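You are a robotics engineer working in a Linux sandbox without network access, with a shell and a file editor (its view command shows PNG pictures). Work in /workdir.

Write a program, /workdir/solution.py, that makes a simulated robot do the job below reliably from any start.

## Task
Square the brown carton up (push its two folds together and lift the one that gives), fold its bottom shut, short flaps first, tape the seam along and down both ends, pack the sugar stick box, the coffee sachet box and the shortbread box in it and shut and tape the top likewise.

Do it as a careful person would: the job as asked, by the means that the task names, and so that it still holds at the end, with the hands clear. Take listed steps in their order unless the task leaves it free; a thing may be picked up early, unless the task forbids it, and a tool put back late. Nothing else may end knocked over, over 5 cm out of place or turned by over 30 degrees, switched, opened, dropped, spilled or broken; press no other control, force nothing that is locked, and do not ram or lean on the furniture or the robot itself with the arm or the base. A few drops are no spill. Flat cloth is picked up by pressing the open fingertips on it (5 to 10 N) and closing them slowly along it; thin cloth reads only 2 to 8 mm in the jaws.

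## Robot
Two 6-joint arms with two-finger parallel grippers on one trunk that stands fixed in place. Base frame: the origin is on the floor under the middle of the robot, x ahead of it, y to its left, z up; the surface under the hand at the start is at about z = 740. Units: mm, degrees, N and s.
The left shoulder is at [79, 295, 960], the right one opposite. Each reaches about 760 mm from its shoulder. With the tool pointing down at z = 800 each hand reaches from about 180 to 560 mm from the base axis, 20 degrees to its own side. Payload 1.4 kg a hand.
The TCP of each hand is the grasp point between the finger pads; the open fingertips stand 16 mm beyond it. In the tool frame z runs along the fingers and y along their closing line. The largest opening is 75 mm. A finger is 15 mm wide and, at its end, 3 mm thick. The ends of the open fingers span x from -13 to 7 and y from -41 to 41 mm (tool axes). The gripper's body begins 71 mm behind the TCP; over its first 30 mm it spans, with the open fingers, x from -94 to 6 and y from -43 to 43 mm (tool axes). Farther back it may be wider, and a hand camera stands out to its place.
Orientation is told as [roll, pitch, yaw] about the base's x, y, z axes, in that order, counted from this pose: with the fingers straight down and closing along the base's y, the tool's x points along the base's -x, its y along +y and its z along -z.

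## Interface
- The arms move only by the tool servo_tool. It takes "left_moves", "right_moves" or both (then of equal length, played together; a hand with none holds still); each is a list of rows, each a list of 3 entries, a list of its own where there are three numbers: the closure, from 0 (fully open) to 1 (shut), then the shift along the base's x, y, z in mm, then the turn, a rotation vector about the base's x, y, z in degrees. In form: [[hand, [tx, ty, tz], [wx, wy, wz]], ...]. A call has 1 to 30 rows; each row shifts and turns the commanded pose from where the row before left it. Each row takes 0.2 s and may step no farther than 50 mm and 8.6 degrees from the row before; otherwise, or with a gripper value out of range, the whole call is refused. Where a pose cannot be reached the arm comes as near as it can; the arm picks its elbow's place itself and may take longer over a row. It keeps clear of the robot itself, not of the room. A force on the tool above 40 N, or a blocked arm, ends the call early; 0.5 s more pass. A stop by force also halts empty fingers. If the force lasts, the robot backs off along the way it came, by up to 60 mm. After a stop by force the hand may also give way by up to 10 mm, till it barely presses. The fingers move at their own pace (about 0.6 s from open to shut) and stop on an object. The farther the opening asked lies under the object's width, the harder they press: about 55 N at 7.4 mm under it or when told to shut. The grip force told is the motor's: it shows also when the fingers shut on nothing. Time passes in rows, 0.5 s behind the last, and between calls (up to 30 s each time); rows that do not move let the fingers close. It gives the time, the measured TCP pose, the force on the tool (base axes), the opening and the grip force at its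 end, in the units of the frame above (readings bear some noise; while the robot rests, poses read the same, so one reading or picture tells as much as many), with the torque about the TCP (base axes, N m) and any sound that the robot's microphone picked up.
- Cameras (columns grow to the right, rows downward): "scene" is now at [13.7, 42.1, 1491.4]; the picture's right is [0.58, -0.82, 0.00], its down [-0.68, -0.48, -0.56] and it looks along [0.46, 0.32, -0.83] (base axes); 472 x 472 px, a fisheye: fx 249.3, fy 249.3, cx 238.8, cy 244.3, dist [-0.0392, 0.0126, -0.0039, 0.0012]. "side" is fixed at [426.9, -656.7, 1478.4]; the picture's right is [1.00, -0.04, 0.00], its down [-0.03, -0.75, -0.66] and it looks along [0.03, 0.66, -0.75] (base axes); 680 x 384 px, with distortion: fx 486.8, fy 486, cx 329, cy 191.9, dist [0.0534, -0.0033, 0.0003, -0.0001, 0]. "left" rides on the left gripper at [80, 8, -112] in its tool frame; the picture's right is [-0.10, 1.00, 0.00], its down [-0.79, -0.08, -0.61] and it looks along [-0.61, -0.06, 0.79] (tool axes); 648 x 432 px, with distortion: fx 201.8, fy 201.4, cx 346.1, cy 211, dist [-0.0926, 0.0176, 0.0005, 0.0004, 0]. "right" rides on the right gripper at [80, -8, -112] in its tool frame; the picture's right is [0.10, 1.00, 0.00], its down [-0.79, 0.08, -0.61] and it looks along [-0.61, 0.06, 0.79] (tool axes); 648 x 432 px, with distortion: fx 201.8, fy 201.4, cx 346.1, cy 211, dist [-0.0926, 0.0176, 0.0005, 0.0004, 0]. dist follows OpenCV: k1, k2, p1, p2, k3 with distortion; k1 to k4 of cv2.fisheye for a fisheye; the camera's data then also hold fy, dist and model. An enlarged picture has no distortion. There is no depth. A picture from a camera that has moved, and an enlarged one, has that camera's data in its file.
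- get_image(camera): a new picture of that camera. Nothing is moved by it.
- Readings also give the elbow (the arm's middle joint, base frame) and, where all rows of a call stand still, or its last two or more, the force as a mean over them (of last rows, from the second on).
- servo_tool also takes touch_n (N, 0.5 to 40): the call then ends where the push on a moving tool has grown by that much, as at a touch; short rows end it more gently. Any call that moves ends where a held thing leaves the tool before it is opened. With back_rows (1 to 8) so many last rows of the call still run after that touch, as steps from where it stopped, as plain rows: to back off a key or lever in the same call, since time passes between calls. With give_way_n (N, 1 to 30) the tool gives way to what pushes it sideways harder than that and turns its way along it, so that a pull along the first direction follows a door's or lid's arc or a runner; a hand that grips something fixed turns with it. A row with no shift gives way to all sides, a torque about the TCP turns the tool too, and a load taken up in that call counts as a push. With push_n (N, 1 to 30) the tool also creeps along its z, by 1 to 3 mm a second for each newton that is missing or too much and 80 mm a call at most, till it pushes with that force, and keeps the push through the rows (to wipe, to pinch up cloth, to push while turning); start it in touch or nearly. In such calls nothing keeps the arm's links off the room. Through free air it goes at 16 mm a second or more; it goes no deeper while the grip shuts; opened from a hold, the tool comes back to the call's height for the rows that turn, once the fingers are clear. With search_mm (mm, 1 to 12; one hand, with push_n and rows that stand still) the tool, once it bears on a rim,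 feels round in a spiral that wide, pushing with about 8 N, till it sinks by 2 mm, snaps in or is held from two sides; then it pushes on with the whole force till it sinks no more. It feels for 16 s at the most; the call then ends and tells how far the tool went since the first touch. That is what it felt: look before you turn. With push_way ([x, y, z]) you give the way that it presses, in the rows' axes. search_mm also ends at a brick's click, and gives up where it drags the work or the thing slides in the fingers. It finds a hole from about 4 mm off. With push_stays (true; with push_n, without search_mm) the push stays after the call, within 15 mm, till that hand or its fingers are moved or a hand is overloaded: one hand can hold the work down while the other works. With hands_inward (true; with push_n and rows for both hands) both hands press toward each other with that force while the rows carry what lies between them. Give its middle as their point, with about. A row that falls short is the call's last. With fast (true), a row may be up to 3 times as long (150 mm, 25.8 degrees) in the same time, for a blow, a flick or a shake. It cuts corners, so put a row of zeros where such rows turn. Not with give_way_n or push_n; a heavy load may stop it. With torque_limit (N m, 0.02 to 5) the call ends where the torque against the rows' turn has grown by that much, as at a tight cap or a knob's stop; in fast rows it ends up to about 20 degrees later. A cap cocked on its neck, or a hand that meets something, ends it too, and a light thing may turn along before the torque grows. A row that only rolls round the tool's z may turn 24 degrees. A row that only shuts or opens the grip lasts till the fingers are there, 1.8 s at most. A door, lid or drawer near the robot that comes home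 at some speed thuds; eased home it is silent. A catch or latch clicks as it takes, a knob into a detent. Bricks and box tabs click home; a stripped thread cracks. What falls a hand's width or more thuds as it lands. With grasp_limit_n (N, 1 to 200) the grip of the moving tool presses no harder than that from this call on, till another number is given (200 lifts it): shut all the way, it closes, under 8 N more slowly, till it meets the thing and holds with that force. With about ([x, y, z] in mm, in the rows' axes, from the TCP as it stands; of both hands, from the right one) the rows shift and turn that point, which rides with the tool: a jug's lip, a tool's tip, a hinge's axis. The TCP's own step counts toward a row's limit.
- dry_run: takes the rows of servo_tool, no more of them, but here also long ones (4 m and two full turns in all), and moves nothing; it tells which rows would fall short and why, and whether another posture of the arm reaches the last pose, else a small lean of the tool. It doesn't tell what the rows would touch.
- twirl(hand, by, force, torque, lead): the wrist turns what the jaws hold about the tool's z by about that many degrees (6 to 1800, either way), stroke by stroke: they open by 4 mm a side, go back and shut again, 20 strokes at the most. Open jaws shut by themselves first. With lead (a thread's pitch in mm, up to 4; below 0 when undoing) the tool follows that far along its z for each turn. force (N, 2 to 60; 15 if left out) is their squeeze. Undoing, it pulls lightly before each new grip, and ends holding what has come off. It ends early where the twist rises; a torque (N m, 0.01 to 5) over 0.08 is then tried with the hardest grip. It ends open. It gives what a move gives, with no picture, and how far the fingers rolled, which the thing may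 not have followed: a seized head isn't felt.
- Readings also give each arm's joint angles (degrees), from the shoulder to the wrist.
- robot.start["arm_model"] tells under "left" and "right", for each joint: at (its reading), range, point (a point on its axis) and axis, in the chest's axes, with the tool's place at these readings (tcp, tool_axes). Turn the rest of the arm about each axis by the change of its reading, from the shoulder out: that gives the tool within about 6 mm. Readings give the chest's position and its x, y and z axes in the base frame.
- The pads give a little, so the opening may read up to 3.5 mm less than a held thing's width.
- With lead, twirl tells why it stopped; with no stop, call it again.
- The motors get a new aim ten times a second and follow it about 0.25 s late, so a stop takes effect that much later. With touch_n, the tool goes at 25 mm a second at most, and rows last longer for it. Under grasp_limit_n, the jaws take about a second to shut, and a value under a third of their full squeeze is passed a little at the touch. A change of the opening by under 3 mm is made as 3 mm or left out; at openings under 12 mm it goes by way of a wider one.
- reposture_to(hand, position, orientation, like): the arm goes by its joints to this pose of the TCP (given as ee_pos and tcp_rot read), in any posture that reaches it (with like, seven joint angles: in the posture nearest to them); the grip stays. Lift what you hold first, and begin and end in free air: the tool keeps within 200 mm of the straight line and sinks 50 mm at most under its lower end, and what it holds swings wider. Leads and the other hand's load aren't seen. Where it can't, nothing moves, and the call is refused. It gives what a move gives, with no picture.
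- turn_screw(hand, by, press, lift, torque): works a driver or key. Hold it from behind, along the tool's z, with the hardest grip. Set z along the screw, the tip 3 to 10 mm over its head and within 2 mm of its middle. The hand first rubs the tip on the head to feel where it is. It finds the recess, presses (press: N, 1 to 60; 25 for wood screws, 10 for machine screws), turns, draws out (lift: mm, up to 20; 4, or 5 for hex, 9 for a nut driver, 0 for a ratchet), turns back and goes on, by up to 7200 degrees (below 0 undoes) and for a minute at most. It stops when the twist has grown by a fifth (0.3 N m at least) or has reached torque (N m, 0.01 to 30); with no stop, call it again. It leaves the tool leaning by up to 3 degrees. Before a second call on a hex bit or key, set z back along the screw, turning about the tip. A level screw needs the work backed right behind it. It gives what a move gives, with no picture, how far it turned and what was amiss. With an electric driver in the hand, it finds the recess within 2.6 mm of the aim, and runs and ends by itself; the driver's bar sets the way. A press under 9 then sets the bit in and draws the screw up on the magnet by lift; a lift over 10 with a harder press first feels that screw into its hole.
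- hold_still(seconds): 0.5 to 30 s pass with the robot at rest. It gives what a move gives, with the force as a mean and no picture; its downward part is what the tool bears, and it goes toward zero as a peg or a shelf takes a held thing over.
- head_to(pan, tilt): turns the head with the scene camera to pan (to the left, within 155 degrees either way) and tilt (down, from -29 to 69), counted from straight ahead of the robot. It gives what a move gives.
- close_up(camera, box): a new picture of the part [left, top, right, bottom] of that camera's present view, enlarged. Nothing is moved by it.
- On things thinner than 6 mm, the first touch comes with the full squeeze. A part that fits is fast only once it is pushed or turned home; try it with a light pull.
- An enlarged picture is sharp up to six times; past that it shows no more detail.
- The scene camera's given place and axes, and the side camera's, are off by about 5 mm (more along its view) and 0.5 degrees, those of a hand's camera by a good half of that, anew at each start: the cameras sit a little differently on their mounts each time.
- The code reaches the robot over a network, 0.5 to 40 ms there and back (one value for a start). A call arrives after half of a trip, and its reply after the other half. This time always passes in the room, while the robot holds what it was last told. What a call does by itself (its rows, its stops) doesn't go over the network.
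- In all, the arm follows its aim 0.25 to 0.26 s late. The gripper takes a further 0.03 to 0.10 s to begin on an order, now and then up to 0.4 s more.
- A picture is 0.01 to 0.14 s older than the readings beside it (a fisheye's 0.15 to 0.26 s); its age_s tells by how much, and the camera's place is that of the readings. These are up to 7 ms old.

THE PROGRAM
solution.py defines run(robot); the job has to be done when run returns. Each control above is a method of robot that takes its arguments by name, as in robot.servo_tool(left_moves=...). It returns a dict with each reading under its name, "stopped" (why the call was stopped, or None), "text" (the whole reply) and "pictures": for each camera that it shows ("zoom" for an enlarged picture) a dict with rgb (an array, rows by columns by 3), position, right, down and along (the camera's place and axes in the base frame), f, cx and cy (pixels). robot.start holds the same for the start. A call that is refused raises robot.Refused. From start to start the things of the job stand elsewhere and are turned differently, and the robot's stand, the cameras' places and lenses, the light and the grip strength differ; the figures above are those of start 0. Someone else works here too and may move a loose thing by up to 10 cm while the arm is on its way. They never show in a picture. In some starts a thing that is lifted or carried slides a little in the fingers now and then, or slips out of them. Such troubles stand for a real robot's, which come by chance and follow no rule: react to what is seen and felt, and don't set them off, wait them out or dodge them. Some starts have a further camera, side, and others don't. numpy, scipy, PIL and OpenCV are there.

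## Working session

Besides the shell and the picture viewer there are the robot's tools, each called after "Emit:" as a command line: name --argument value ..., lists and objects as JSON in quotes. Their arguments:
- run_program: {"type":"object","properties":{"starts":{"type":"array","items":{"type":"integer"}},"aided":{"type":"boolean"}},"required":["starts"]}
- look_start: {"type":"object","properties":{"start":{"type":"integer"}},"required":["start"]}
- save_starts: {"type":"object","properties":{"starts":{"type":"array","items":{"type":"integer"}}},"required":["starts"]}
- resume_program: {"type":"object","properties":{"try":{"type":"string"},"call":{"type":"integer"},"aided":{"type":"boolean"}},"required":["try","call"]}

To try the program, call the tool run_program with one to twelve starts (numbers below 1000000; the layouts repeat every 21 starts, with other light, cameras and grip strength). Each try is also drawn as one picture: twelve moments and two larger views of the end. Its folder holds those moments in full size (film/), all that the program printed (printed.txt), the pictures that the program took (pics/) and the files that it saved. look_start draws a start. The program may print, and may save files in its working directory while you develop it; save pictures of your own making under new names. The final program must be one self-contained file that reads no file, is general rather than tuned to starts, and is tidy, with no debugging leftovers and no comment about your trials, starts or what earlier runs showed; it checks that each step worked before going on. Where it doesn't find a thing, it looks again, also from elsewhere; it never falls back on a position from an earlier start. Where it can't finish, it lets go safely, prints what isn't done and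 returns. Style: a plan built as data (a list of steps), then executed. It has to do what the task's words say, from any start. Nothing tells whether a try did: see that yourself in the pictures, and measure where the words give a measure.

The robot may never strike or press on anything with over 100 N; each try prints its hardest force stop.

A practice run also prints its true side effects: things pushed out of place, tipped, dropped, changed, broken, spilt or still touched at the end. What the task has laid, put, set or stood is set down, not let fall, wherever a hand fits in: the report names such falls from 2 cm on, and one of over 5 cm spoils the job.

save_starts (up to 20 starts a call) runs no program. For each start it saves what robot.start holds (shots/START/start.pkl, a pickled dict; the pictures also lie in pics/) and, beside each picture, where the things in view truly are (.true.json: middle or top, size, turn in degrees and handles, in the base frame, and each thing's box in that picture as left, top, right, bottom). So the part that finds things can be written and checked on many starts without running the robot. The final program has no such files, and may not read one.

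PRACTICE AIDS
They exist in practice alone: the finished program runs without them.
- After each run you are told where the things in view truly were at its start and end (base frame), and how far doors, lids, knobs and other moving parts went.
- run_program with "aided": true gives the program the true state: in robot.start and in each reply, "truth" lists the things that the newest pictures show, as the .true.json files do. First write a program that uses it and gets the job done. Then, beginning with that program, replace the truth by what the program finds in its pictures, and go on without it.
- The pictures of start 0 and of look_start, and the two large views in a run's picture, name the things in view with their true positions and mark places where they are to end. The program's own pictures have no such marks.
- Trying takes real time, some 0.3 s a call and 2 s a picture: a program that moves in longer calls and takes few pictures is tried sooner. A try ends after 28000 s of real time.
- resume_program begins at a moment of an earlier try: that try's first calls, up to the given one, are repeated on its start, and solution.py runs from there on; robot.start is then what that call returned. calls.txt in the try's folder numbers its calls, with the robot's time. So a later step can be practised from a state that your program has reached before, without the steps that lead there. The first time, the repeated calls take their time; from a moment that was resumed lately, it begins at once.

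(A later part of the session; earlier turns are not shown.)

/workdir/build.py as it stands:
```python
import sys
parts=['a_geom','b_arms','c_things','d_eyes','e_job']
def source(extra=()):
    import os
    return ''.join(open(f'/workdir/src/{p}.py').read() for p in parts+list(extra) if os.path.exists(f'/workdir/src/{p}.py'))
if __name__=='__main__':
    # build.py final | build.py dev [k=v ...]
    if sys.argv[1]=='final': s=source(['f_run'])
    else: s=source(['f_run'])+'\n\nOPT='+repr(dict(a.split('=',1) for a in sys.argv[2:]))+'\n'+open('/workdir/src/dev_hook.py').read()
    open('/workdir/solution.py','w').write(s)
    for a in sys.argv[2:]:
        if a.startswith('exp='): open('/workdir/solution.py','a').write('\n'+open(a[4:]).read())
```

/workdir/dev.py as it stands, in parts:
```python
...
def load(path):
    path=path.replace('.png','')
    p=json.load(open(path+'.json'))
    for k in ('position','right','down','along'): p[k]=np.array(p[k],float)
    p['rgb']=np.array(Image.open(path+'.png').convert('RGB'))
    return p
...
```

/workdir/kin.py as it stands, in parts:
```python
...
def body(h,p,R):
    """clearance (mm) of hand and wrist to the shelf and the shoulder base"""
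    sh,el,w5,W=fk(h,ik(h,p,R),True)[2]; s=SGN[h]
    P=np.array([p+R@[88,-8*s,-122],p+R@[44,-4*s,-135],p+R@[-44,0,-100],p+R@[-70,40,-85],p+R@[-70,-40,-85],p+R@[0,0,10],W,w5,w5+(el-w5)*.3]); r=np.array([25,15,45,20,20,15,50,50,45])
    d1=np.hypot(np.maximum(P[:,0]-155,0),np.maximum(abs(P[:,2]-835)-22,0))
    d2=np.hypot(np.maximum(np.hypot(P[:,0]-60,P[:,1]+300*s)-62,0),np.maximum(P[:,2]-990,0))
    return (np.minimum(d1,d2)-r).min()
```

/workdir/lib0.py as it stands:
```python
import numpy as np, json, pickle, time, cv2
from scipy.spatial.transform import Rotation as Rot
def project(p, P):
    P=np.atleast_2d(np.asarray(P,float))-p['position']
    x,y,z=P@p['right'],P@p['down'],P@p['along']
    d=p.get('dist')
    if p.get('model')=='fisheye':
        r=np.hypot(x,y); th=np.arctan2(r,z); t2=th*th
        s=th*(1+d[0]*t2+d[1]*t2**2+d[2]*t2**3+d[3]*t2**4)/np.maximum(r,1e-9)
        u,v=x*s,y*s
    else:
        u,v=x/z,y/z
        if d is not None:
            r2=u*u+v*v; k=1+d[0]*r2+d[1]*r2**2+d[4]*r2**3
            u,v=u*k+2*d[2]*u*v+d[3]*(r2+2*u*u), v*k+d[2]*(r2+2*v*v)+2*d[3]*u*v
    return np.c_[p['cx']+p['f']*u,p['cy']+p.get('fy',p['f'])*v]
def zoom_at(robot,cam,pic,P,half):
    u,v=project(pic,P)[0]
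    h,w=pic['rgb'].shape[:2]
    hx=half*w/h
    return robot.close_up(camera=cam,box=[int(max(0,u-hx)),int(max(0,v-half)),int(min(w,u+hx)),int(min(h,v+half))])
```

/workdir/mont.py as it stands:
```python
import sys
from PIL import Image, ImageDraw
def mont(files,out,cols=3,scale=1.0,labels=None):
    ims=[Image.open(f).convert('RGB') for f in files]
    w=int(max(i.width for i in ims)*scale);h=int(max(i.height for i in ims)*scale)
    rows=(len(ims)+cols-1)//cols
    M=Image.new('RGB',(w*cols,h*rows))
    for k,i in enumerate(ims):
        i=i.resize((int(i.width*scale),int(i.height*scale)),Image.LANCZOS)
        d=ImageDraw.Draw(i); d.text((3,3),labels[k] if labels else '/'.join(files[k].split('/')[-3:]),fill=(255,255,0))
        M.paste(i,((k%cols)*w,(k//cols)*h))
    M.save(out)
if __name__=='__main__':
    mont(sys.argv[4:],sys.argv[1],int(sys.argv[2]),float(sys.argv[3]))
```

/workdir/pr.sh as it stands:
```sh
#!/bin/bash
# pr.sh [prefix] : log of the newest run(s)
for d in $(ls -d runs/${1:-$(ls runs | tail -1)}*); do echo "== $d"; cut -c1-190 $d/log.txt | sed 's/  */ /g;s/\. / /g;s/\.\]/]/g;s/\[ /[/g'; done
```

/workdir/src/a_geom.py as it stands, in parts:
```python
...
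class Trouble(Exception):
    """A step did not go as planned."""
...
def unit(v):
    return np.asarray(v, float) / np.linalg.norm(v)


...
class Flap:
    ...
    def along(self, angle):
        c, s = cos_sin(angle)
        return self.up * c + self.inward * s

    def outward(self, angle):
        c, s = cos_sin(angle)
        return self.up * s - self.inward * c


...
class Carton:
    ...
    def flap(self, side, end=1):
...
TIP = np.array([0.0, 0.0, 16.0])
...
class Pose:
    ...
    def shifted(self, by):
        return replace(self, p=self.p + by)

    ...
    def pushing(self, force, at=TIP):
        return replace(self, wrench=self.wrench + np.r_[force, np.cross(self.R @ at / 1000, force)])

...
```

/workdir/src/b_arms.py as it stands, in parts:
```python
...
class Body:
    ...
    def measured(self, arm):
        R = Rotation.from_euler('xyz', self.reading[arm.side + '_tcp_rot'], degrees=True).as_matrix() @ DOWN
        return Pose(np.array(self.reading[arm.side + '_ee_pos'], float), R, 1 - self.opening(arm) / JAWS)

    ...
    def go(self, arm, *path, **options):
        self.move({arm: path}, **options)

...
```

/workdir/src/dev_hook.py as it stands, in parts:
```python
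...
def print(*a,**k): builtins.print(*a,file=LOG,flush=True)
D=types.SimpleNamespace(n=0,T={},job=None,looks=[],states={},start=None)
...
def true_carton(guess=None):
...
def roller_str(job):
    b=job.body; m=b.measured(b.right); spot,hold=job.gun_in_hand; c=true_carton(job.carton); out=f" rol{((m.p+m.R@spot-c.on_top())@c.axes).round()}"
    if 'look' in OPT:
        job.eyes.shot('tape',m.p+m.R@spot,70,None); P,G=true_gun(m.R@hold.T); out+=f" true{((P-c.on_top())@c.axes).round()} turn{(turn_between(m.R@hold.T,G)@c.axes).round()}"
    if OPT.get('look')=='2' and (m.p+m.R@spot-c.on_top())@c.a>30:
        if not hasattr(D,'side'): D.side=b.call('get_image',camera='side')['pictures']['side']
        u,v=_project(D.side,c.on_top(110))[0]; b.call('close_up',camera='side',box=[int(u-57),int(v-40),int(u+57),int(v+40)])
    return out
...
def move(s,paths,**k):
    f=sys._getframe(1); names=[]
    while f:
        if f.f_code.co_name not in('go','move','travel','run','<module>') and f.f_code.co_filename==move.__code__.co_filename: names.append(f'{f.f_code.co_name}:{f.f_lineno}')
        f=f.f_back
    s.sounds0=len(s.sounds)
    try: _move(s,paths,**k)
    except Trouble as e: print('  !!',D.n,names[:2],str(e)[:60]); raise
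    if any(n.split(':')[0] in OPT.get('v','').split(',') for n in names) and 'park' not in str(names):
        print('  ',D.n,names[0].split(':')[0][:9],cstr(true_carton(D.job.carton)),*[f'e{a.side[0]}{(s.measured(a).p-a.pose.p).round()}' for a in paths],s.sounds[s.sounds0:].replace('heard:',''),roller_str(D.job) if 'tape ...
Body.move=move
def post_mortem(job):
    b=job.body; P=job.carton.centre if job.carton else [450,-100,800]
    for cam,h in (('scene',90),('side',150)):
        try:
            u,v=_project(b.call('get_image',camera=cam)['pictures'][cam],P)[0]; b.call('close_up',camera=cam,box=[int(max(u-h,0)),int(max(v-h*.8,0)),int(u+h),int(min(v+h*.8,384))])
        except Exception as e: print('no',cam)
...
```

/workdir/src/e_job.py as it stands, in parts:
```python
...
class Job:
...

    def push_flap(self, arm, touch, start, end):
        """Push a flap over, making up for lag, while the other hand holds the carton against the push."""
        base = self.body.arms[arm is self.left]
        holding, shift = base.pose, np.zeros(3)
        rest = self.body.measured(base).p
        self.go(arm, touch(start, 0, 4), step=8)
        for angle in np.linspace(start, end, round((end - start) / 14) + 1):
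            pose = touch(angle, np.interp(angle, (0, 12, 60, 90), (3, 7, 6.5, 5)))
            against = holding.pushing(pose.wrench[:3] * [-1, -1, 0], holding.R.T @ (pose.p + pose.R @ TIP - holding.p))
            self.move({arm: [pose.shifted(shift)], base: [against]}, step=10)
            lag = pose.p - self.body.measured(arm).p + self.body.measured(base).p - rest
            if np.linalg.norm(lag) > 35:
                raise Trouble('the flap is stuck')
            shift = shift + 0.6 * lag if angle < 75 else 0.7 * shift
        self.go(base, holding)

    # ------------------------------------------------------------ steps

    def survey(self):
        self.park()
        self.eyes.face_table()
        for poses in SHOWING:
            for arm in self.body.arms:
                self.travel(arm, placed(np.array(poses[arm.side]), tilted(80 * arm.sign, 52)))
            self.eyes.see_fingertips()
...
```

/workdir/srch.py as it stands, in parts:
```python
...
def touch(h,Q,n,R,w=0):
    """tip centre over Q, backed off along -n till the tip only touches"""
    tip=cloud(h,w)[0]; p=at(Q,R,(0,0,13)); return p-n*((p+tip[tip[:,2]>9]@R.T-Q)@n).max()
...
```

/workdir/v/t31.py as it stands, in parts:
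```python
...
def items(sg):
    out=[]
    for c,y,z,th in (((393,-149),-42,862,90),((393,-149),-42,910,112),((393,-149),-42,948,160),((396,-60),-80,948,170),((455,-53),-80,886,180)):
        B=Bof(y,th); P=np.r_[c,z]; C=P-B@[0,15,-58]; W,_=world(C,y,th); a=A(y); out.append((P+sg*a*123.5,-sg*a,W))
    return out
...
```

Emit:
run_program --starts '[0,5,6,10]' --aided true

```text
start 0: the program ran to its end; ended at 217 s after 94 calls; force stops 0; side effects: order carton left bottom is still touched; order carton right bottom is still touched; picture: runs/104_start0/film.png
truly, at the start (base frame, mm): brown carton middle [418.0, -45.0, 742.0], turned -94.0 degrees; sugar stick box middle [376.0, 278.0, 758.0], turned -68.0 degrees; brown carton inside top [373.0, -42.0, 828.0], turned -94.0 degrees; coffee sachet box middle [395.0, 153.0, 760.0], turned -14.0 degrees; shortbread box middle [524.0, 367.0, 757.0], turned -8.0 degrees; brown carton left bottom flap middle [330.0, -4.0, 749.0], turned to 0.0 degrees (shut 90.0, open 0.0); brown carton front bottom flap middle [324.0, -39.0, 742.0], turned to 0.0 degrees (shut 90.0, open 0.0); brown carton left wall middle [420.0, -10.0, 749.0], turned to 2.0 degrees (shut 90.0, open 0.0); brown carton back bottom flap middle [313.0, -208.0, 752.0], turned to 0.0 degrees (shut 90.0, open 0.0); brown carton right bottom flap middle [315.0, -244.0, 745.0], turned to -0.0 degrees (shut 90.0, open 0.0); brown carton back wall middle [407.0, -214.0, 752.0], turned to 178.0 degrees (shut 90.0, open 0.0); brown carton left top flap middle [510.0, -15.0, 749.0], turned to 0.0 degrees (shut 90.0, open 0.0); brown carton right wall middle [405.0, -249.0, 745.0], turned to 2.0 degrees (shut 90.0, open 0.0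); brown carton front top flap middle [511.0, -51.0, 742.0], turned to 0.0 degrees (shut 90.0, open 0.0); brown carton back top flap middle [500.0, -220.0, 752.0], turned to 0.0 degrees (shut 90.0, open 0.0); brown carton right top flap middle [494.0, -255.0, 745.0], turned to -0.0 degrees (shut 90.0, open 0.0)
truly, at the end (base frame, mm): brown carton middle [400.0, -150.0, 879.0], turned -42.0 degrees; sugar stick box middle [376.0, 278.0, 758.0], turned -68.0 degrees; brown carton inside top [457.0, -85.0, 923.0], turned -42.0 degrees; coffee sachet box middle [395.0, 153.0, 760.0], turned -14.0 degrees; shortbread box middle [524.0, 367.0, 757.0], turned -8.0 degrees; brown carton right bottom flap middle [537.0, -155.0, 967.0], turned to 23.7 degrees (shut 90.0, open 0.0); brown carton left bottom flap middle [382.0, -18.0, 962.0], turned to 27.4 degrees (shut 90.0, open 0.0); brown carton left wall middle [368.0, -6.0, 876.0], turned to 88.2 degrees (shut 90.0, open 0.0); brown carton right wall middle [551.0, -168.0, 881.0], turned to 88.2 degrees (shut 90.0, open 0.0); brown carton front bottom flap middle [399.0, -149.0, 972.0], turned to 0.1 degrees (shut 90.0, open 0.0); brown carton back bottom flap middle [518.0, -22.0, 972.0], turned to -1.4 degrees (shut 90.0, open 0.0); brown carton left top flap middle [370.0, -8.0, 786.0], turned to 1.0 degrees (shut 90.0, open 0.0); brown carton back wall middle [519.0, -24.0, 879.0], turned to 91.8 degrees (shut 90.0, open 0.0); brown carton right top flap middle [552.0, -169.0, 791.0], turned to -0.0 degrees (shut 90.0, open 0.0); brown carton back top flap middle [520.0, -25.0, 785.0], turned to 0.5 degrees (shut 90.0, open 0.0); brown carton front top flap middle [402.0, -151.0, 785.0], turned to 1.2 degrees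 (shut 90.0, open 0.0)
truly, parts that move: brown carton left bottom flap turns from 90 (shut) to 0 (open) degrees: 0 at the start, 0 to 27.4 on the way, 27.4 at the end; brown carton front bottom flap turns from 90 (shut) to 0 (open) degrees: 0 at the start, 0 to 0.1 on the way, 0.1 at the end; brown carton left wall turns from 90 (shut) to 0 (open) degrees: 2 at the start, 2 to 135 on the way, 88.2 at the end; brown carton back bottom flap turns from 90 (shut) to 0 (open) degrees: 0 at the start, -4.3 to 2 on the way, -1.4 at the end; brown carton right bottom flap turns from 90 (shut) to 0 (open) degrees: -0 at the start, -0 to 23.7 on the way, 23.7 at the end; brown carton back wall turns from 90 (shut) to 0 (open) degrees: 178 at the start, 45 to 178 on the way, 91.8 at the end; brown carton left top flap turns from 90 (shut) to 0 (open) degrees: 0 at the start, 0 to 1.1 on the way, 1 at the end; brown carton right wall turns from 90 (shut) to 0 (open) degrees: 2 at the start, 2 to 135 on the way, 88.2 at the end
FAILED fold the left bottom flap: the flap is stuck | 90 (460,-87) yaw -41 l27 r24 | 5 #70 t=178 lay the tape gun ready: (452,-80) yaw -43 al 83  | stops 0

start 5: the program ran to its end; ended at 204 s after 109 calls; force stops 0; side effects: none; picture: runs/104_start5/film.png
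truly, at the start (base frame, mm): brown carton middle [473.0, -170.0, 742.0], turned -81.0 degrees; sugar stick box middle [483.0, 202.0, 758.0], turned -169.0 degrees; brown carton inside top [429.0, -177.0, 828.0], turned -81.0 degrees; coffee sachet box middle [754.0, 114.0, 760.0], turned 80.0 degrees; shortbread box middle [615.0, 42.0, 757.0], turned 88.0 degrees; brown carton left bottom flap middle [379.0, -149.0, 749.0], turned to 0.0 degrees (shut 90.0, open 0.0); brown carton front bottom flap middle [381.0, -184.0, 742.0], turned to 0.0 degrees (shut 90.0, open 0.0); brown carton left wall middle [468.0, -136.0, 749.0], turned to 2.0 degrees (shut 90.0, open 0.0); brown carton back bottom flap middle [406.0, -352.0, 752.0], turned to 0.0 degrees (shut 90.0, open 0.0); brown carton back wall middle [499.0, -338.0, 752.0], turned to 178.0 degrees (shut 90.0, open 0.0); brown carton left top flap middle [557.0, -122.0, 749.0], turned to 0.0 degrees (shut 90.0, open 0.0); brown carton front top flap middle [566.0, -157.0, 742.0], turned to 0.0 degrees (shut 90.0, open 0.0); brown carton back top flap middle [591.0, -325.0, 752.0], turned to 0.0 degrees (shut 90.0, open 0.0)
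truly, at the end (base frame, mm): 
truly, parts that move: brown carton left bottom flap turns from 90 (shut) to 0 (open) degrees: 0 at the start, 0 to 0 on the way, 0 at the end; brown carton front bottom flap turns from 90 (shut) to 0 (open) degrees: 0 at the start, 0 to 0 on the way, 0 at the end; brown carton left wall turns from 90 (shut) to 0 (open) degrees: 2 at the start, 2 to 2 on the way, 2 at the end; brown carton back bottom flap turns from 90 (shut) to 0 (open) degrees: 0 at the start, 0 to 0 on the way, 0 at the end; brown carton back wall turns from 90 (shut) to 0 (open) degrees: 178 at the start, 178 to 178 on the way, 178 at the end; brown carton left top flap turns from 90 (shut) to 0 (open) degrees: 0 at the start, 0 to 0 on the way, 0 at the end; brown carton front top flap turns from 90 (shut) to 0 (open) degrees: 0 at the start, 0 to 0 on the way, 0 at the end; brown carton back top flap turns from 90 (shut) to 0 (open) degrees: 0 at the start, 0 to 0 on the way, 0 at the end
FAILED slide the carton into place: the carton does not come to its place | 105 (486,-254) yaw -81 tip 90 al 2  | 1 #72 t=150 set the goods ready: (486,-254) yaw -81 tip 90 a | stops 0

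start 6: the program ran to its end; ended at 227 s after 101 calls; force stops 0; side effects: order carton left bottom is still touched; order carton right bottom is still touched; picture: runs/104_start6/film.png
truly, at the start (base frame, mm): sugar stick box middle [317.0, 215.0, 758.0], turned -178.0 degrees; brown carton inside top [455.0, 9.0, 828.0], turned -123.0 degrees; coffee sachet box middle [440.0, 288.0, 760.0], turned -81.0 degrees; shortbread box middle [564.0, 182.0, 757.0], turned 5.0 degrees; brown carton back bottom flap middle [321.0, -106.0, 752.0], turned to 0.0 degrees (shut 90.0, open 0.0); brown carton right bottom flap middle [305.0, -138.0, 745.0], turned to -0.0 degrees (shut 90.0, open 0.0); brown carton back wall middle [400.0, -157.0, 752.0], turned to 178.0 degrees (shut 90.0, open 0.0); brown carton front bottom flap middle [414.0, 36.0, 742.0], turned to 0.0 degrees (shut 90.0, open 0.0); brown carton right wall middle [381.0, -187.0, 745.0], turned to 2.0 degrees (shut 90.0, open 0.0); brown carton left bottom flap middle [436.0, 64.0, 749.0], turned to 0.0 degrees (shut 90.0, open 0.0); brown carton left wall middle [512.0, 14.0, 749.0], turned to 2.0 degrees (shut 90.0, open 0.0); brown carton back top flap middle [478.0, -209.0, 752.0], turned to 0.0 degrees (shut 90.0, open 0.0); brown carton right top flap middle [456.0, -236.0, 745.0], turned to -0.0 degrees (shut 90.0, open 0.0); brown carton front top flap middle [571.0, -66.0, 742.0], turned to 0.0 degrees (shut 90.0, open 0.0); brown carton left top flap middle [587.0, -35.0, 749.0], turned to 0.0 degrees (shut 90.0, open 0.0)
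truly, at the end (base frame, mm): brown carton middle [401.0, -155.0, 879.0], turned -40.0 degrees; sugar stick box middle [317.0, 215.0, 758.0], turned -178.0 degrees; brown carton inside top [457.0, -88.0, 924.0], turned -40.0 degrees; coffee sachet box middle [440.0, 288.0, 760.0], turned -81.0 degrees; shortbread box middle [564.0, 182.0, 757.0], turned 5.0 degrees; brown carton right bottom flap middle [537.0, -156.0, 968.0], turned to 23.1 degrees (shut 90.0, open 0.0); brown carton left bottom flap middle [376.0, -20.0, 963.0], turned to 23.0 degrees (shut 90.0, open 0.0); brown carton left wall middle [365.0, -11.0, 876.0], turned to 89.4 degrees (shut 90.0, open 0.0); brown carton right wall middle [551.0, -168.0, 882.0], turned to 89.4 degrees (shut 90.0, open 0.0); brown carton front bottom flap middle [400.0, -154.0, 973.0], turned to 0.1 degrees (shut 90.0, open 0.0); brown carton back bottom flap middle [514.0, -22.0, 973.0], turned to -1.2 degrees (shut 90.0, open 0.0); brown carton back wall middle [515.0, -24.0, 879.0], turned to 90.6 degrees (shut 90.0, open 0.0); brown carton left top flap middle [367.0, -12.0, 786.0], turned to 0.0 degrees (shut 90.0, open 0.0); brown carton right top flap middle [552.0, -169.0, 792.0], turned to -0.0 degrees (shut 90.0, open 0.0); brown carton front top flap middle [404.0, -156.0, 785.0], turned to 1.3 degrees (shut 90.0, open 0.0); brown carton back top flap middle [516.0, -25.0, 785.0], turned to 0.2 degrees (shut 90.0, open 0.0)
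truly, parts that move: brown carton back bottom flap turns from 90 (shut) to 0 (open) degrees: 0 at the start, -2.8 to 0.5 on the way, -1.2 at the end; brown carton right bottom flap turns from 90 (shut) to 0 (open) degrees: -0 at the start, -0 to 23.1 on the way, 23.1 at the end; brown carton back wall turns from 90 (shut) to 0 (open) degrees: 178 at the start, 45 to 178 on the way, 90.6 at the end; brown carton front bottom flap turns from 90 (shut) to 0 (open) degrees: 0 at the start, 0 to 0.1 on the way, 0.1 at the end; brown carton right wall turns from 90 (shut) to 0 (open) degrees: 2 at the start, 2 to 135 on the way, 89.4 at the end; brown carton left bottom flap turns from 90 (shut) to 0 (open) degrees: 0 at the start, 0 to 23 on the way, 23 at the end; brown carton left wall turns from 90 (shut) to 0 (open) degrees: 2 at the start, 2 to 135 on the way, 89.4 at the end; brown carton back top flap turns from 90 (shut) to 0 (open) degrees: 0 at the start, -0.2 to 0.2 on the way, 0.2 at the end
FAILED fold the left bottom flap: the flap is stuck | 97 (458,-89) yaw -41 l23 r23 | 5 #77 t=188 lay the tape gun ready: (447,-81) yaw -41 al 87  | stops 0

start 10: the program ran to its end; ended at 211 s after 94 calls; force stops 0; side effects: order carton left bottom is still touched; order carton right bottom is still touched; picture: runs/104_start10/film.png
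truly, at the start (base frame, mm): brown carton middle [451.0, -59.0, 742.0], turned -104.0 degrees; sugar stick box middle [338.0, 262.0, 758.0], turned 109.0 degrees; brown carton inside top [408.0, -48.0, 828.0], turned -104.0 degrees; coffee sachet box middle [448.0, 211.0, 760.0], turned -69.0 degrees; shortbread box middle [539.0, 277.0, 757.0], turned -91.0 degrees; brown carton front bottom flap middle [360.0, -36.0, 742.0], turned to 0.0 degrees (shut 90.0, open 0.0); brown carton back bottom flap middle [319.0, -201.0, 752.0], turned to 0.0 degrees (shut 90.0, open 0.0); brown carton left bottom flap middle [372.0, -3.0, 749.0], turned to 0.0 degrees (shut 90.0, open 0.0); brown carton back wall middle [410.0, -223.0, 752.0], turned to 178.0 degrees (shut 90.0, open 0.0); brown carton left wall middle [460.0, -24.0, 749.0], turned to 2.0 degrees (shut 90.0, open 0.0); brown carton front top flap middle [542.0, -81.0, 742.0], turned to 0.0 degrees (shut 90.0, open 0.0); brown carton left top flap middle [547.0, -46.0, 749.0], turned to 0.0 degrees (shut 90.0, open 0.0); brown carton back top flap middle [501.0, -246.0, 752.0], turned to 0.0 degrees (shut 90.0, open 0.0)
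truly, at the end (base frame, mm): brown carton middle [407.0, -154.0, 880.0], turned -44.0 degrees; sugar stick box middle [338.0, 262.0, 758.0], turned 109.0 degrees; brown carton inside top [468.0, -91.0, 923.0], turned -44.0 degrees; coffee sachet box middle [448.0, 211.0, 760.0], turned -69.0 degrees; shortbread box middle [539.0, 277.0, 757.0], turned -91.0 degrees; brown carton right bottom flap middle [536.0, -159.0, 965.0], turned to 25.0 degrees (shut 90.0, open 0.0); brown carton left bottom flap middle [387.0, -10.0, 965.0], turned to 21.1 degrees (shut 90.0, open 0.0); brown carton left wall middle [374.0, -2.0, 878.0], turned to 95.3 degrees (shut 90.0, open 0.0); brown carton right wall middle [549.0, -171.0, 879.0], turned to 95.3 degrees (shut 90.0, open 0.0); brown carton front bottom flap middle [408.0, -153.0, 974.0], turned to -0.2 degrees (shut 90.0, open 0.0); brown carton back bottom flap middle [517.0, -17.0, 971.0], turned to -1.1 degrees (shut 90.0, open 0.0); brown carton left top flap middle [373.0, -4.0, 788.0], turned to -0.0 degrees (shut 90.0, open 0.0); brown carton back wall middle [516.0, -19.0, 877.0], turned to 84.7 degrees (shut 90.0, open 0.0); brown carton right top flap middle [549.0, -173.0, 789.0], turned to -0.0 degrees (shut 90.0, open 0.0); brown carton front top flap middle [407.0, -155.0, 786.0], turned to 1.3 degrees (shut 90.0, open 0.0); brown carton back top flap middle [515.0, -21.0, 783.0], turned to 0.7 degrees (shut 90.0, open 0.0)
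truly, parts that move: brown carton front bottom flap turns from 90 (shut) to 0 (open) degrees: 0 at the start, -0.2 to 0.1 on the way, -0.2 at the end; brown carton back bottom flap turns from 90 (shut) to 0 (open) degrees: 0 at the start, -1.8 to 1.9 on the way, -1.1 at the end; brown carton left bottom flap turns from 90 (shut) to 0 (open) degrees: 0 at the start, 0 to 21.1 on the way, 21.1 at the end; brown carton back wall turns from 90 (shut) to 0 (open) degrees: 178 at the start, 45 to 178 on the way, 84.7 at the end; brown carton left wall turns from 90 (shut) to 0 (open) degrees: 2 at the start, 2 to 135 on the way, 95.3 at the end; brown carton front top flap turns from 90 (shut) to 0 (open) degrees: 0 at the start, 0 to 3 on the way, 1.3 at the end; brown carton left top flap turns from 90 (shut) to 0 (open) degrees: 0 at the start, 0 to 0 on the way, -0 at the end; brown carton back top flap turns from 90 (shut) to 0 (open) degrees: 0 at the start, 0 to 0.7 on the way, 0.7 at the end
FAILED fold the left bottom flap: the flap is stuck | 90 (462,-86) yaw -44 al 95 l21 r25 | 5 #70 t=172 lay the tape gun ready: (448,-80) yaw -42 al 87  | stops 0
```

```bash
cd /workdir; ./pr.sh 104_start5 | cut -c1-130 | head -50; python3 mont.py v/a.png 3 0.9 $(for s in 0 6 10; do ls runs/104_start$s/pics/*zoom.png | tail -2 | head -1; done) $(for s in 0 6 10; do ls runs/104_start$s/pics/*zoom.png | tail -1; done)
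```

```text
== runs/104_start5
 gun not in view
0 #18 t=30 look round: (486,-254) yaw -81 tip 90 al 2 
 21 approach (486,-254) yaw -81 tip 90 al 2 el[0 1 3] 
 23 drag_near (486,-254) yaw -81 tip 90 al 2 el[-3 1 1] 
 24 drag_near (486,-254) yaw -81 tip 90 al 2 el[9 -3 2] 
 25 drag_near (486,-254) yaw -81 tip 90 al 2 el[1 3 -3] 
 42 approach (486,-254) yaw -81 tip 90 al 2 el[1 1 2] 
 44 drag_near (486,-254) yaw -81 tip 90 al 2 el[3 1 6] 
 45 drag_near (486,-254) yaw -81 tip 90 al 2 el[-23 0 -37] 
 46 drag_near (486,-254) yaw -81 tip 90 al 2 el[-1 0 -6] 
 50 approach (486,-254) yaw -81 tip 90 al 2 el[-0 0 3] 
 52 drag_near (486,-254) yaw -81 tip 90 al 2 el[6 -0 17] 
 53 drag_near (486,-254) yaw -81 tip 90 al 2 el[-28 2 -36] 
 54 drag_near (486,-254) yaw -81 tip 90 al 2 el[-1 0 -5] 
 58 approach (486,-254) yaw -81 tip 90 al 2 el[-0 -1 2] 
 60 drag_near (486,-254) yaw -81 tip 90 al 2 el[0 -1 4] 
 61 drag_near (486,-254) yaw -81 tip 90 al 2 el[7 -2 1] 
 62 drag_near (486,-254) yaw -81 tip 90 al 2 el[-1 -1 -4] 
 66 approach (486,-254) yaw -81 tip 90 al 2 el[-1 -2 1] 
 68 drag_near (486,-254) yaw -81 tip 90 al 2 el[-4 -1 0] 
 69 drag_near (486,-254) yaw -81 tip 90 al 2 el[8 -1 2] 
 70 drag_near (486,-254) yaw -81 tip 90 al 2 el[-0 -2 -4] 
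1 #72 t=150 set the goods ready: (486,-254) yaw -81 tip 90 al 2 
 76 approach (486,-254) yaw -81 tip 90 al 2 el[3 -2 3] 
 77 approach (486,-254) yaw -81 tip 90 al 2 er[-1 0 0] 
 79 together (486,-254) yaw -81 tip 90 al 2 el[0 -1 5] er[-2 -0 5] 
 80 together (486,-254) yaw -81 tip 90 al 2 el[11 -8 6] er[13 -3 5] 
 81 together (486,-254) yaw -81 tip 90 al 2 el[4 3 -6] er[-2 -3 -3] 
 84 approach (486,-254) yaw -81 tip 90 al 2 el[1 -2 3] 
 85 approach (486,-254) yaw -81 tip 90 al 2 er[-0 0 1] 
 87 together (486,-254) yaw -81 tip 90 al 2 el[-3 -3 5] er[-2 0 5] 
 88 together (486,-254) yaw -81 tip 90 al 2 el[11 -10 7] er[13 -3 5] 
 89 together (486,-254) yaw -81 tip 90 al 2 el[3 2 -6] er[-2 -2 -4] 
 92 approach (486,-254) yaw -81 tip 90 al 2 el[1 -3 2] 
 93 approach (486,-254) yaw -81 tip 90 al 2 er[-0 0 1] 
 95 together (486,-254) yaw -81 tip 90 al 2 el[-2 -2 6] er[-1 0 5] 
 96 together (486,-254) yaw -81 tip 90 al 2 el[12 -10 7] er[12 -3 5] 
 97 together (486,-254) yaw -81 tip 90 al 2 el[4 3 -7] er[-3 -2 -4] 
 100 approach (486,-254) yaw -81 tip 90 al 2 el[2 -2 2] 
 101 approach (486,-254) yaw -81 tip 90 al 2 er[-0 -0 1] 
 103 together (486,-254) yaw -81 tip 90 al 2 el[-0 -4 7] er[-1 1 5] 
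 104 together (486,-254) yaw -81 tip 90 al 2 el[9 -10 7] er[13 -2 5] 
 105 together (486,-254) yaw -81 tip 90 al 2 el[4 2 -7] er[-2 -3 -4] 
FAILED slide the carton into place: the carton does not come to its place | 105 (486,-254) yaw -81 tip 90 al 2 
```

View /workdir/v/a.png

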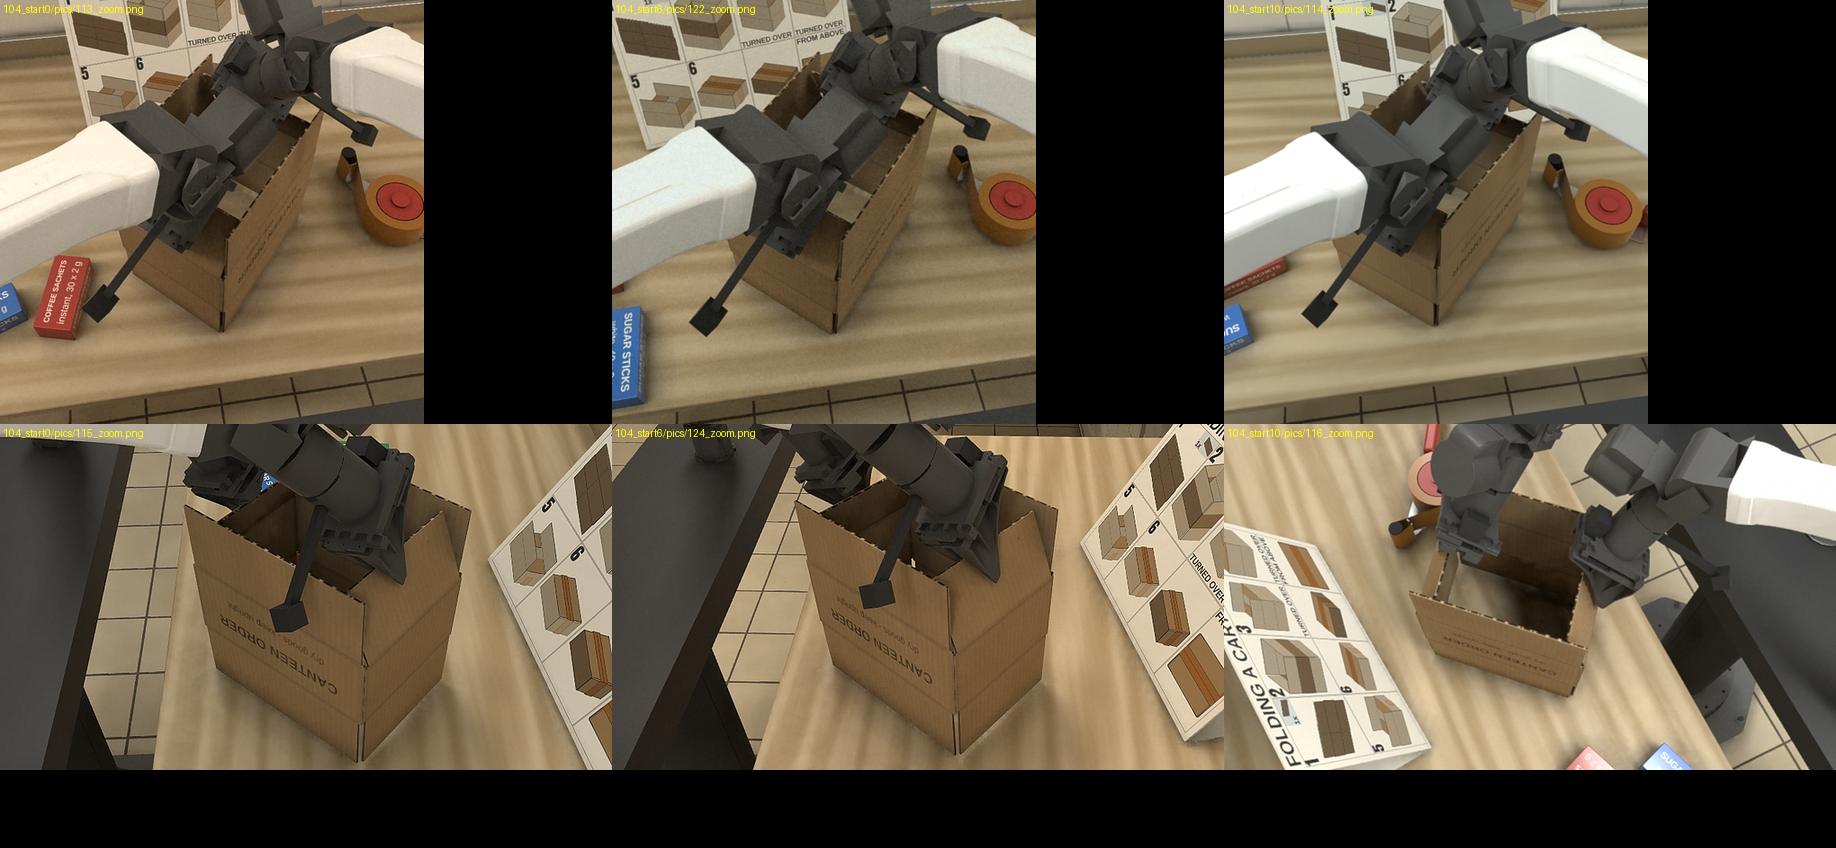

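```bash
cd /workdir; python3 - <<'E'
s=open('src/dev_hook.py').read()
s=s.replace("""roller_str(D.job) if 'tape_seam' in str(names) and s.right in paths else '')""","""roller_str(D.job) if 'tape_seam' in str(names) and s.right in paths else '',tip_str(D.job,list(paths)[0]) if 'push_flap' in names[0] else '')""")
s=s.replace("def post_mortem","""def tip_str(job,arm):
    c=true_carton(job.carton); c=replace(c); f=c.flap(arm.side); m=job.body.measured(arm); P=m.p+m.R@TIP-f.hinge; an=c.flaps[arm.side]
    return f"tip r{P@f.along(an):.0f} h{P@f.outward(an):.0f} n{P@c.n:.0f}"
def post_mortem""")
open('src/dev_hook.py','w').write(s)
E
python3 build.py dev v=fold_left_flap resume=104_start6:77 upto=7
```

```text
(no output)
```

Emit:
resume_program --try "104_start6" --call 77 --aided true

```text
start 6: the program ran to its end; ended at 227 s after 24 calls; force stops 0; side effects: order carton left bottom is still touched; order carton right bottom is still touched; picture: runs/105_start6/film.png
truly, at the start (base frame, mm): sugar stick box middle [317.0, 215.0, 758.0], turned -178.0 degrees; brown carton inside top [455.0, 9.0, 828.0], turned -123.0 degrees; coffee sachet box middle [440.0, 288.0, 760.0], turned -81.0 degrees; shortbread box middle [564.0, 182.0, 757.0], turned 5.0 degrees; brown carton back bottom flap middle [321.0, -106.0, 752.0], turned to 0.0 degrees (shut 90.0, open 0.0); brown carton right bottom flap middle [305.0, -138.0, 745.0], turned to -0.0 degrees (shut 90.0, open 0.0); brown carton back wall middle [400.0, -157.0, 752.0], turned to 178.0 degrees (shut 90.0, open 0.0); brown carton front bottom flap middle [414.0, 36.0, 742.0], turned to 0.0 degrees (shut 90.0, open 0.0); brown carton right wall middle [381.0, -187.0,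 745.0], turned to 2.0 degrees (shut 90.0, open 0.0); brown carton left bottom flap middle [436.0, 64.0, 749.0], turned to 0.0 degrees (shut 90.0, open 0.0); brown carton left wall middle [512.0, 14.0, 749.0], turned to 2.0 degrees (shut 90.0, open 0.0); brown carton back top flap middle [478.0, -209.0, 752.0], turned to 0.0 degrees (shut 90.0, open 0.0); brown carton right top flap middle [456.0, -236.0, 745.0], turned to -0.0 degrees (shut 90.0, open 0.0); brown carton front top flap middle [571.0, -66.0, 742.0], turned to 0.0 degrees (shut 90.0, open 0.0); brown carton left top flap middle [587.0, -35.0, 749.0], turned to 0.0 degrees (shut 90.0, open 0.0)
truly, at the end (base frame, mm): brown carton middle [401.0, -156.0, 879.0], turned -39.0 degrees; sugar stick box middle [317.0, 215.0, 758.0], turned -178.0 degrees; brown carton inside top [454.0, -87.0, 924.0], turned -39.0 degrees; coffee sachet box middle [440.0, 288.0, 760.0], turned -81.0 degrees; shortbread box middle [564.0, 182.0, 757.0], turned 5.0 degrees; brown carton right bottom flap middle [538.0, -154.0, 968.0], turned to 22.8 degrees (shut 90.0, open 0.0); brown carton left bottom flap middle [373.0, -23.0, 963.0], turned to 22.6 degrees (shut 90.0, open 0.0); brown carton left wall middle [362.0, -13.0, 876.0], turned to 88.2 degrees (shut 90.0, open 0.0); brown carton right wall middle [552.0, -166.0, 882.0], turned to 88.2 degrees (shut 90.0, open 0.0); brown carton front bottom flap middle [399.0, -154.0, 973.0], turned to 0.1 degrees (shut 90.0, open 0.0); brown carton back bottom flap middle [512.0, -21.0, 973.0], turned to -1.2 degrees (shut 90.0, open 0.0); brown carton back wall middle [514.0, -23.0, 879.0], turned to 91.8 degrees (shut 90.0, open 0.0); brown carton left top flap middle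 [364.0, -14.0, 786.0], turned to 0.0 degrees (shut 90.0, open 0.0); brown carton right top flap middle [554.0, -167.0, 792.0], turned to -0.0 degrees (shut 90.0, open 0.0); brown carton front top flap middle [403.0, -156.0, 785.0], turned to 1.3 degrees (shut 90.0, open 0.0); brown carton back top flap middle [515.0, -25.0, 785.0], turned to 0.1 degrees (shut 90.0, open 0.0)
truly, parts that move: brown carton back bottom flap turns from 90 (shut) to 0 (open) degrees: 0 at the start, -3 to 0.5 on the way, -1.2 at the end; brown carton right bottom flap turns from 90 (shut) to 0 (open) degrees: -0 at the start, -0 to 22.8 on the way, 22.8 at the end; brown carton back wall turns from 90 (shut) to 0 (open) degrees: 178 at the start, 45 to 178 on the way, 91.8 at the end; brown carton front bottom flap turns from 90 (shut) to 0 (open) degrees: 0 at the start, 0 to 0.1 on the way, 0.1 at the end; brown carton right wall turns from 90 (shut) to 0 (open) degrees: 2 at the start, 2 to 135 on the way, 88.2 at the end; brown carton left bottom flap turns from 90 (shut) to 0 (open) degrees: 0 at the start, 0 to 22.6 on the way, 22.6 at the end; brown carton left wall turns from 90 (shut) to 0 (open) degrees: 2 at the start, 2 to 135 on the way, 88.2 at the end; brown carton back top flap turns from 90 (shut) to 0 (open) degrees: 0 at the start, -0.1 to 0.1 on the way, 0.1 at the end
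FAILED fold the left bottom flap: the flap is stuck | 97 (458,-90) yaw -39 l23 r23 | | stops 0
```

```bash
cd /workdir; ./pr.sh
```

```text
== runs/105_start6
 80 approach (447,-81) yaw -41 al 87 el[-3 -1 3] 
 82 take_flap (447,-81) yaw -41 al 87 el[-2 3 -0] 
 83 shut_on_f (449,-79) yaw -41 al 87 el[-1 2 1] 
 84 fold_left (446,-78) yaw -41 al 87 b-3 el[4 1 2] 
 86 fold_left (446,-78) yaw -41 al 87 b-3 er[2 2 -1] 
 87 take_flap (446,-78) yaw -41 al 87 b-3 er[1 -0 0] 
 88 shut_on_f (449,-80) yaw -41 b-3 er[4 -1 -2] 
 89 bend (449,-79) yaw -41 r21 b-3 er[6 -1 2] 
 90 leave_fla (449,-79) yaw -41 r21 el[2 -1 2] 
 91 fold_left (449,-78) yaw -41 r21 el[-1 -0 3] 
 92 push_flap (449,-78) yaw -41 r21 el[-0 2 2] tip r72 h25 n-2
 93 push_flap (442,-72) yaw -38 r21 el[3 -3 5] er[2 8 1] tip r74 h8 n-0
 94 push_flap (442,-70) yaw -38 l14 r21 el[2 -4 3] er[0 11 0] tip r69 h7 n0
 95 push_flap (442,-72) yaw -38 l17 r21 el[-6 4 -6] er[1 11 0] tip r55 h7 n4
 96 push_flap (448,-80) yaw -39 l19 r22 el[-15 14 -14] er[6 3 2] tip r38 h7 n5
 97 push_flap (458,-90) yaw -39 l23 r23 el[-26 26 -22] er[12 -5 4] tip r22 h7 n9
FAILED fold the left bottom flap: the flap is stuck | 97 (458,-90) yaw -39 l23 r23
```

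View /workdir/runs/104_start5/film.png

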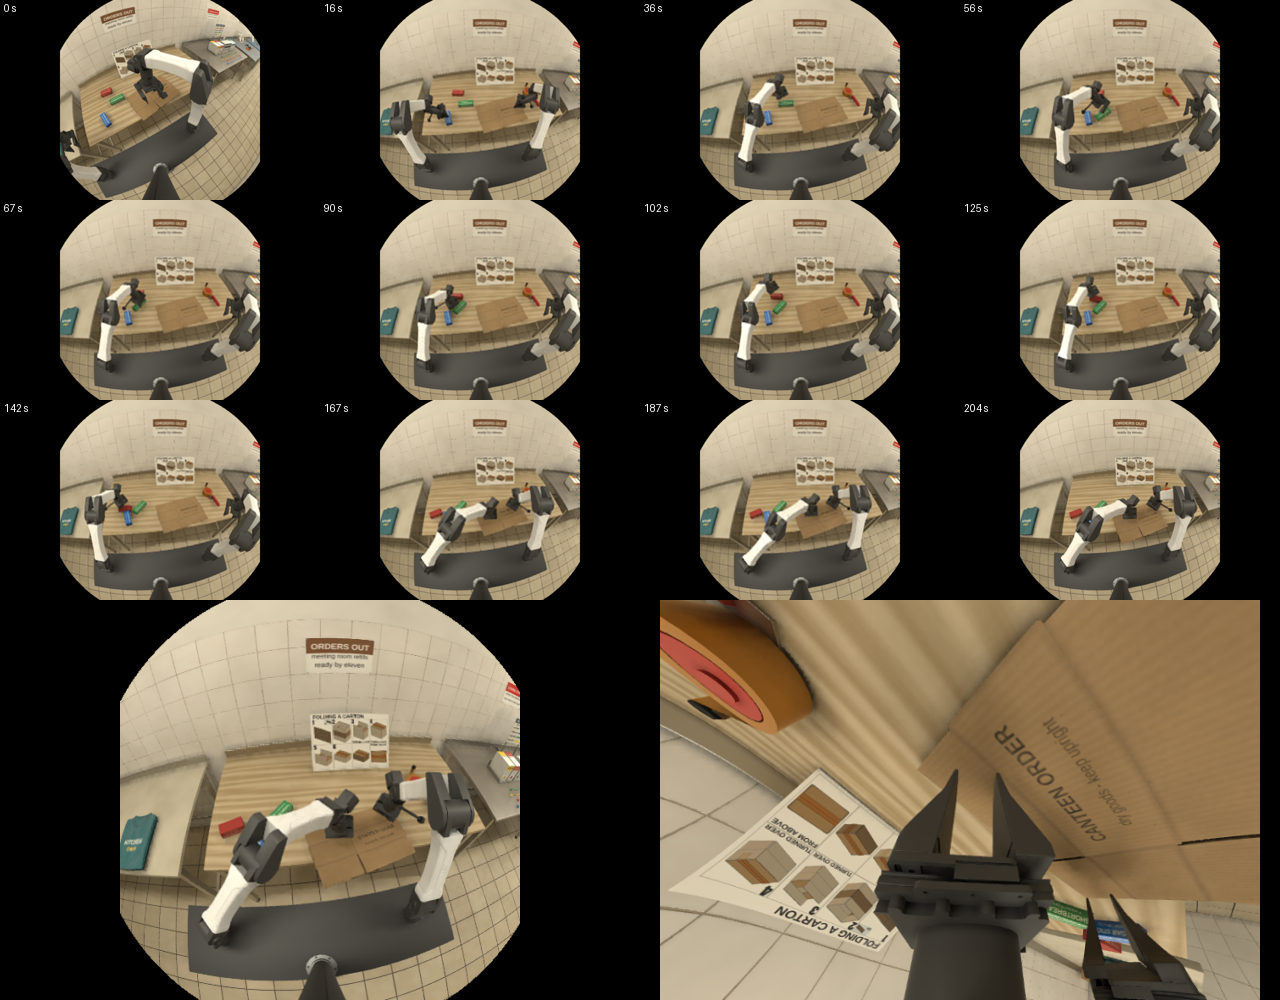

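```bash
cd /workdir; python3 - <<'E'
import pickle
L=pickle.load(open(f'runs/104_start5/looks.pkl','rb'))
for l in L[5:]: print(l['kind'],l['n'],len(l['truth']),[(k[:6],v['centre'][:2],v.get('yaw')) for k,v in l['truth'].items() if ('box' in k and l['kind']=='goods') or (l['kind']=='carton' and k in('brown carton','back wall'))])
E
```

```text
room 15 10 []
carton 16 10 [('brown ', [473.0, -170.0], -81.0), ('back w', [499.0, -338.0], None)]
goods 17 10 [('sugar ', [483.0, 202.0], -169.0), ('coffee', [754.0, 114.0], 80.0), ('shortb', [615.0, 42.0], 88.0)]
gun 18 10 []
goods 19 10 [('sugar ', [483.0, 202.0], -169.0), ('coffee', [754.0, 114.0], 80.0), ('shortb', [615.0, 42.0], 88.0)]
goods 20 10 [('sugar ', [483.0, 202.0], -169.0), ('coffee', [754.0, 114.0], 80.0), ('shortb', [615.0, 42.0], 88.0)]
goods 22 13 [('sugar ', [483.0, 202.0], -169.0), ('coffee', [754.0, 114.0], 80.0), ('shortb', [615.0, 42.0], 88.0)]
goods 27 10 [('sugar ', [483.0, 202.0], -169.0), ('coffee', [754.0, 114.0], 80.0), ('shortb', [506.0, 73.0], 123.0)]
goods 28 10 [('sugar ', [483.0, 202.0], -169.0), ('coffee', [754.0, 114.0], 80.0), ('shortb', [506.0, 73.0], 123.0)]
goods 30 13 [('sugar ', [483.0, 202.0], -169.0), ('coffee', [754.0, 114.0], 80.0), ('shortb', [506.0, 73.0], 123.0)]
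goods 40 10 [('sugar ', [483.0, 202.0], -169.0), ('coffee', [754.0, 114.0], 80.0), ('shortb', [581.0, 100.0], 137.0)]
goods 41 10 [('sugar ', [483.0, 202.0], -169.0), ('coffee', [754.0, 114.0], 80.0), ('shortb', [581.0, 100.0], 137.0)]
goods 43 13 [('sugar ', [483.0, 202.0], -169.0), ('coffee', [754.0, 114.0], 80.0), ('shortb', [581.0, 100.0], 137.0)]
goods 48 10 [('sugar ', [483.0, 202.0], -169.0), ('coffee', [702.0, 125.0], 79.0), ('shortb', [581.0, 100.0], 137.0)]
goods 49 10 [('sugar ', [483.0, 202.0], -169.0), ('coffee', [702.0, 125.0], 79.0), ('shortb', [581.0, 100.0], 137.0)]
goods 51 13 [('sugar ', [483.0, 202.0], -169.0), ('coffee', [702.0, 125.0], 79.0), ('shortb', [581.0, 100.0], 137.0)]
goods 56 10 [('sugar ', [483.0, 202.0], -169.0), ('coffee', [678.0, 135.0], 67.0), ('shortb', [581.0, 100.0], 137.0)]
goods 57 10 [('sugar ', [483.0, 202.0], -169.0), ('coffee', [678.0, 135.0], 67.0), ('shortb', [581.0, 100.0], 137.0)]
goods 59 13 [('sugar ', [483.0, 202.0], -169.0), ('coffee', [678.0, 135.0], 67.0), ('shortb', [581.0, 100.0], 137.0)]
goods 64 10 [('sugar ', [481.0, 204.0], -168.0), ('coffee', [580.0, 235.0], 84.0), ('shortb', [581.0, 100.0], 137.0)]
goods 65 10 [('sugar ', [481.0, 204.0], -168.0), ('coffee', [580.0, 235.0], 84.0), ('shortb', [581.0, 100.0], 137.0)]
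goods 67 13 [('sugar ', [481.0, 204.0], -168.0), ('coffee', [580.0, 235.0], 84.0), ('shortb', [581.0, 100.0], 137.0)]
goods 72 0 []
carton 73 0 []
carton 74 0 []
carton 78 0 []
carton 82 0 []
carton 83 0 []
carton 86 0 []
carton 90 0 []
carton 91 0 []
carton 94 0 []
carton 98 0 []
carton 99 0 []
carton 102 0 []
```

```bash
cd /workdir; python3 - <<'E'
s=open('src/e_job.py').read()
a=s.index("    def push_flap"); b=s.index("    # ------------------------------------------------------------ steps")
s=s[:a]+'''    def push_flap(self, arm, touch, start, end):
        """Push a flap over as hard as it takes, while the other hand holds the carton against the push."""
        base = self.body.arms[arm is self.left]
        holding, shift, extra = base.pose, 0 * Z, 0.0
        rest = self.body.measured(base).p
        self.go(arm, touch(start, 0, 4), step=8)
        for angle in np.linspace(start, end, round((end - start) / 12) + 1):
            for _ in range(3):
                pose = touch(angle, np.interp(angle - start, (0, 12, 45, 90), (3.5, 8.5, 8.5, 6.5)) + extra)
                against = holding.pushing(pose.wrench[:3] * [-.85, -.85, 0], holding.R.T @ (pose.p + pose.R @ TIP - holding.p))
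                self.move({arm: [pose.shifted(shift)], base: [against]}, step=10)
                lag = pose.p - self.body.measured(arm).p + self.body.measured(base).p - rest
                if np.linalg.norm(lag) > 35:
                    raise Trouble('the flap is stuck')
                push = unit(pose.wrench[:3])
                behind = lag @ push
                extra = np.clip(extra + behind / 6, -2, 5) if angle > start else 0.0
                shift = 0.8 * shift + 0.5 * (lag - behind * push)
                if behind < 8:
                    break
        self.go(base, holding)

'''+s[b:]
open('src/e_job.py','w').write(s)
E
python3 build.py dev v=fold_left_flap,fold_right_flap,fold_long_flaps resume=104_start6:77 upto=9
```

```text
(no output)
```

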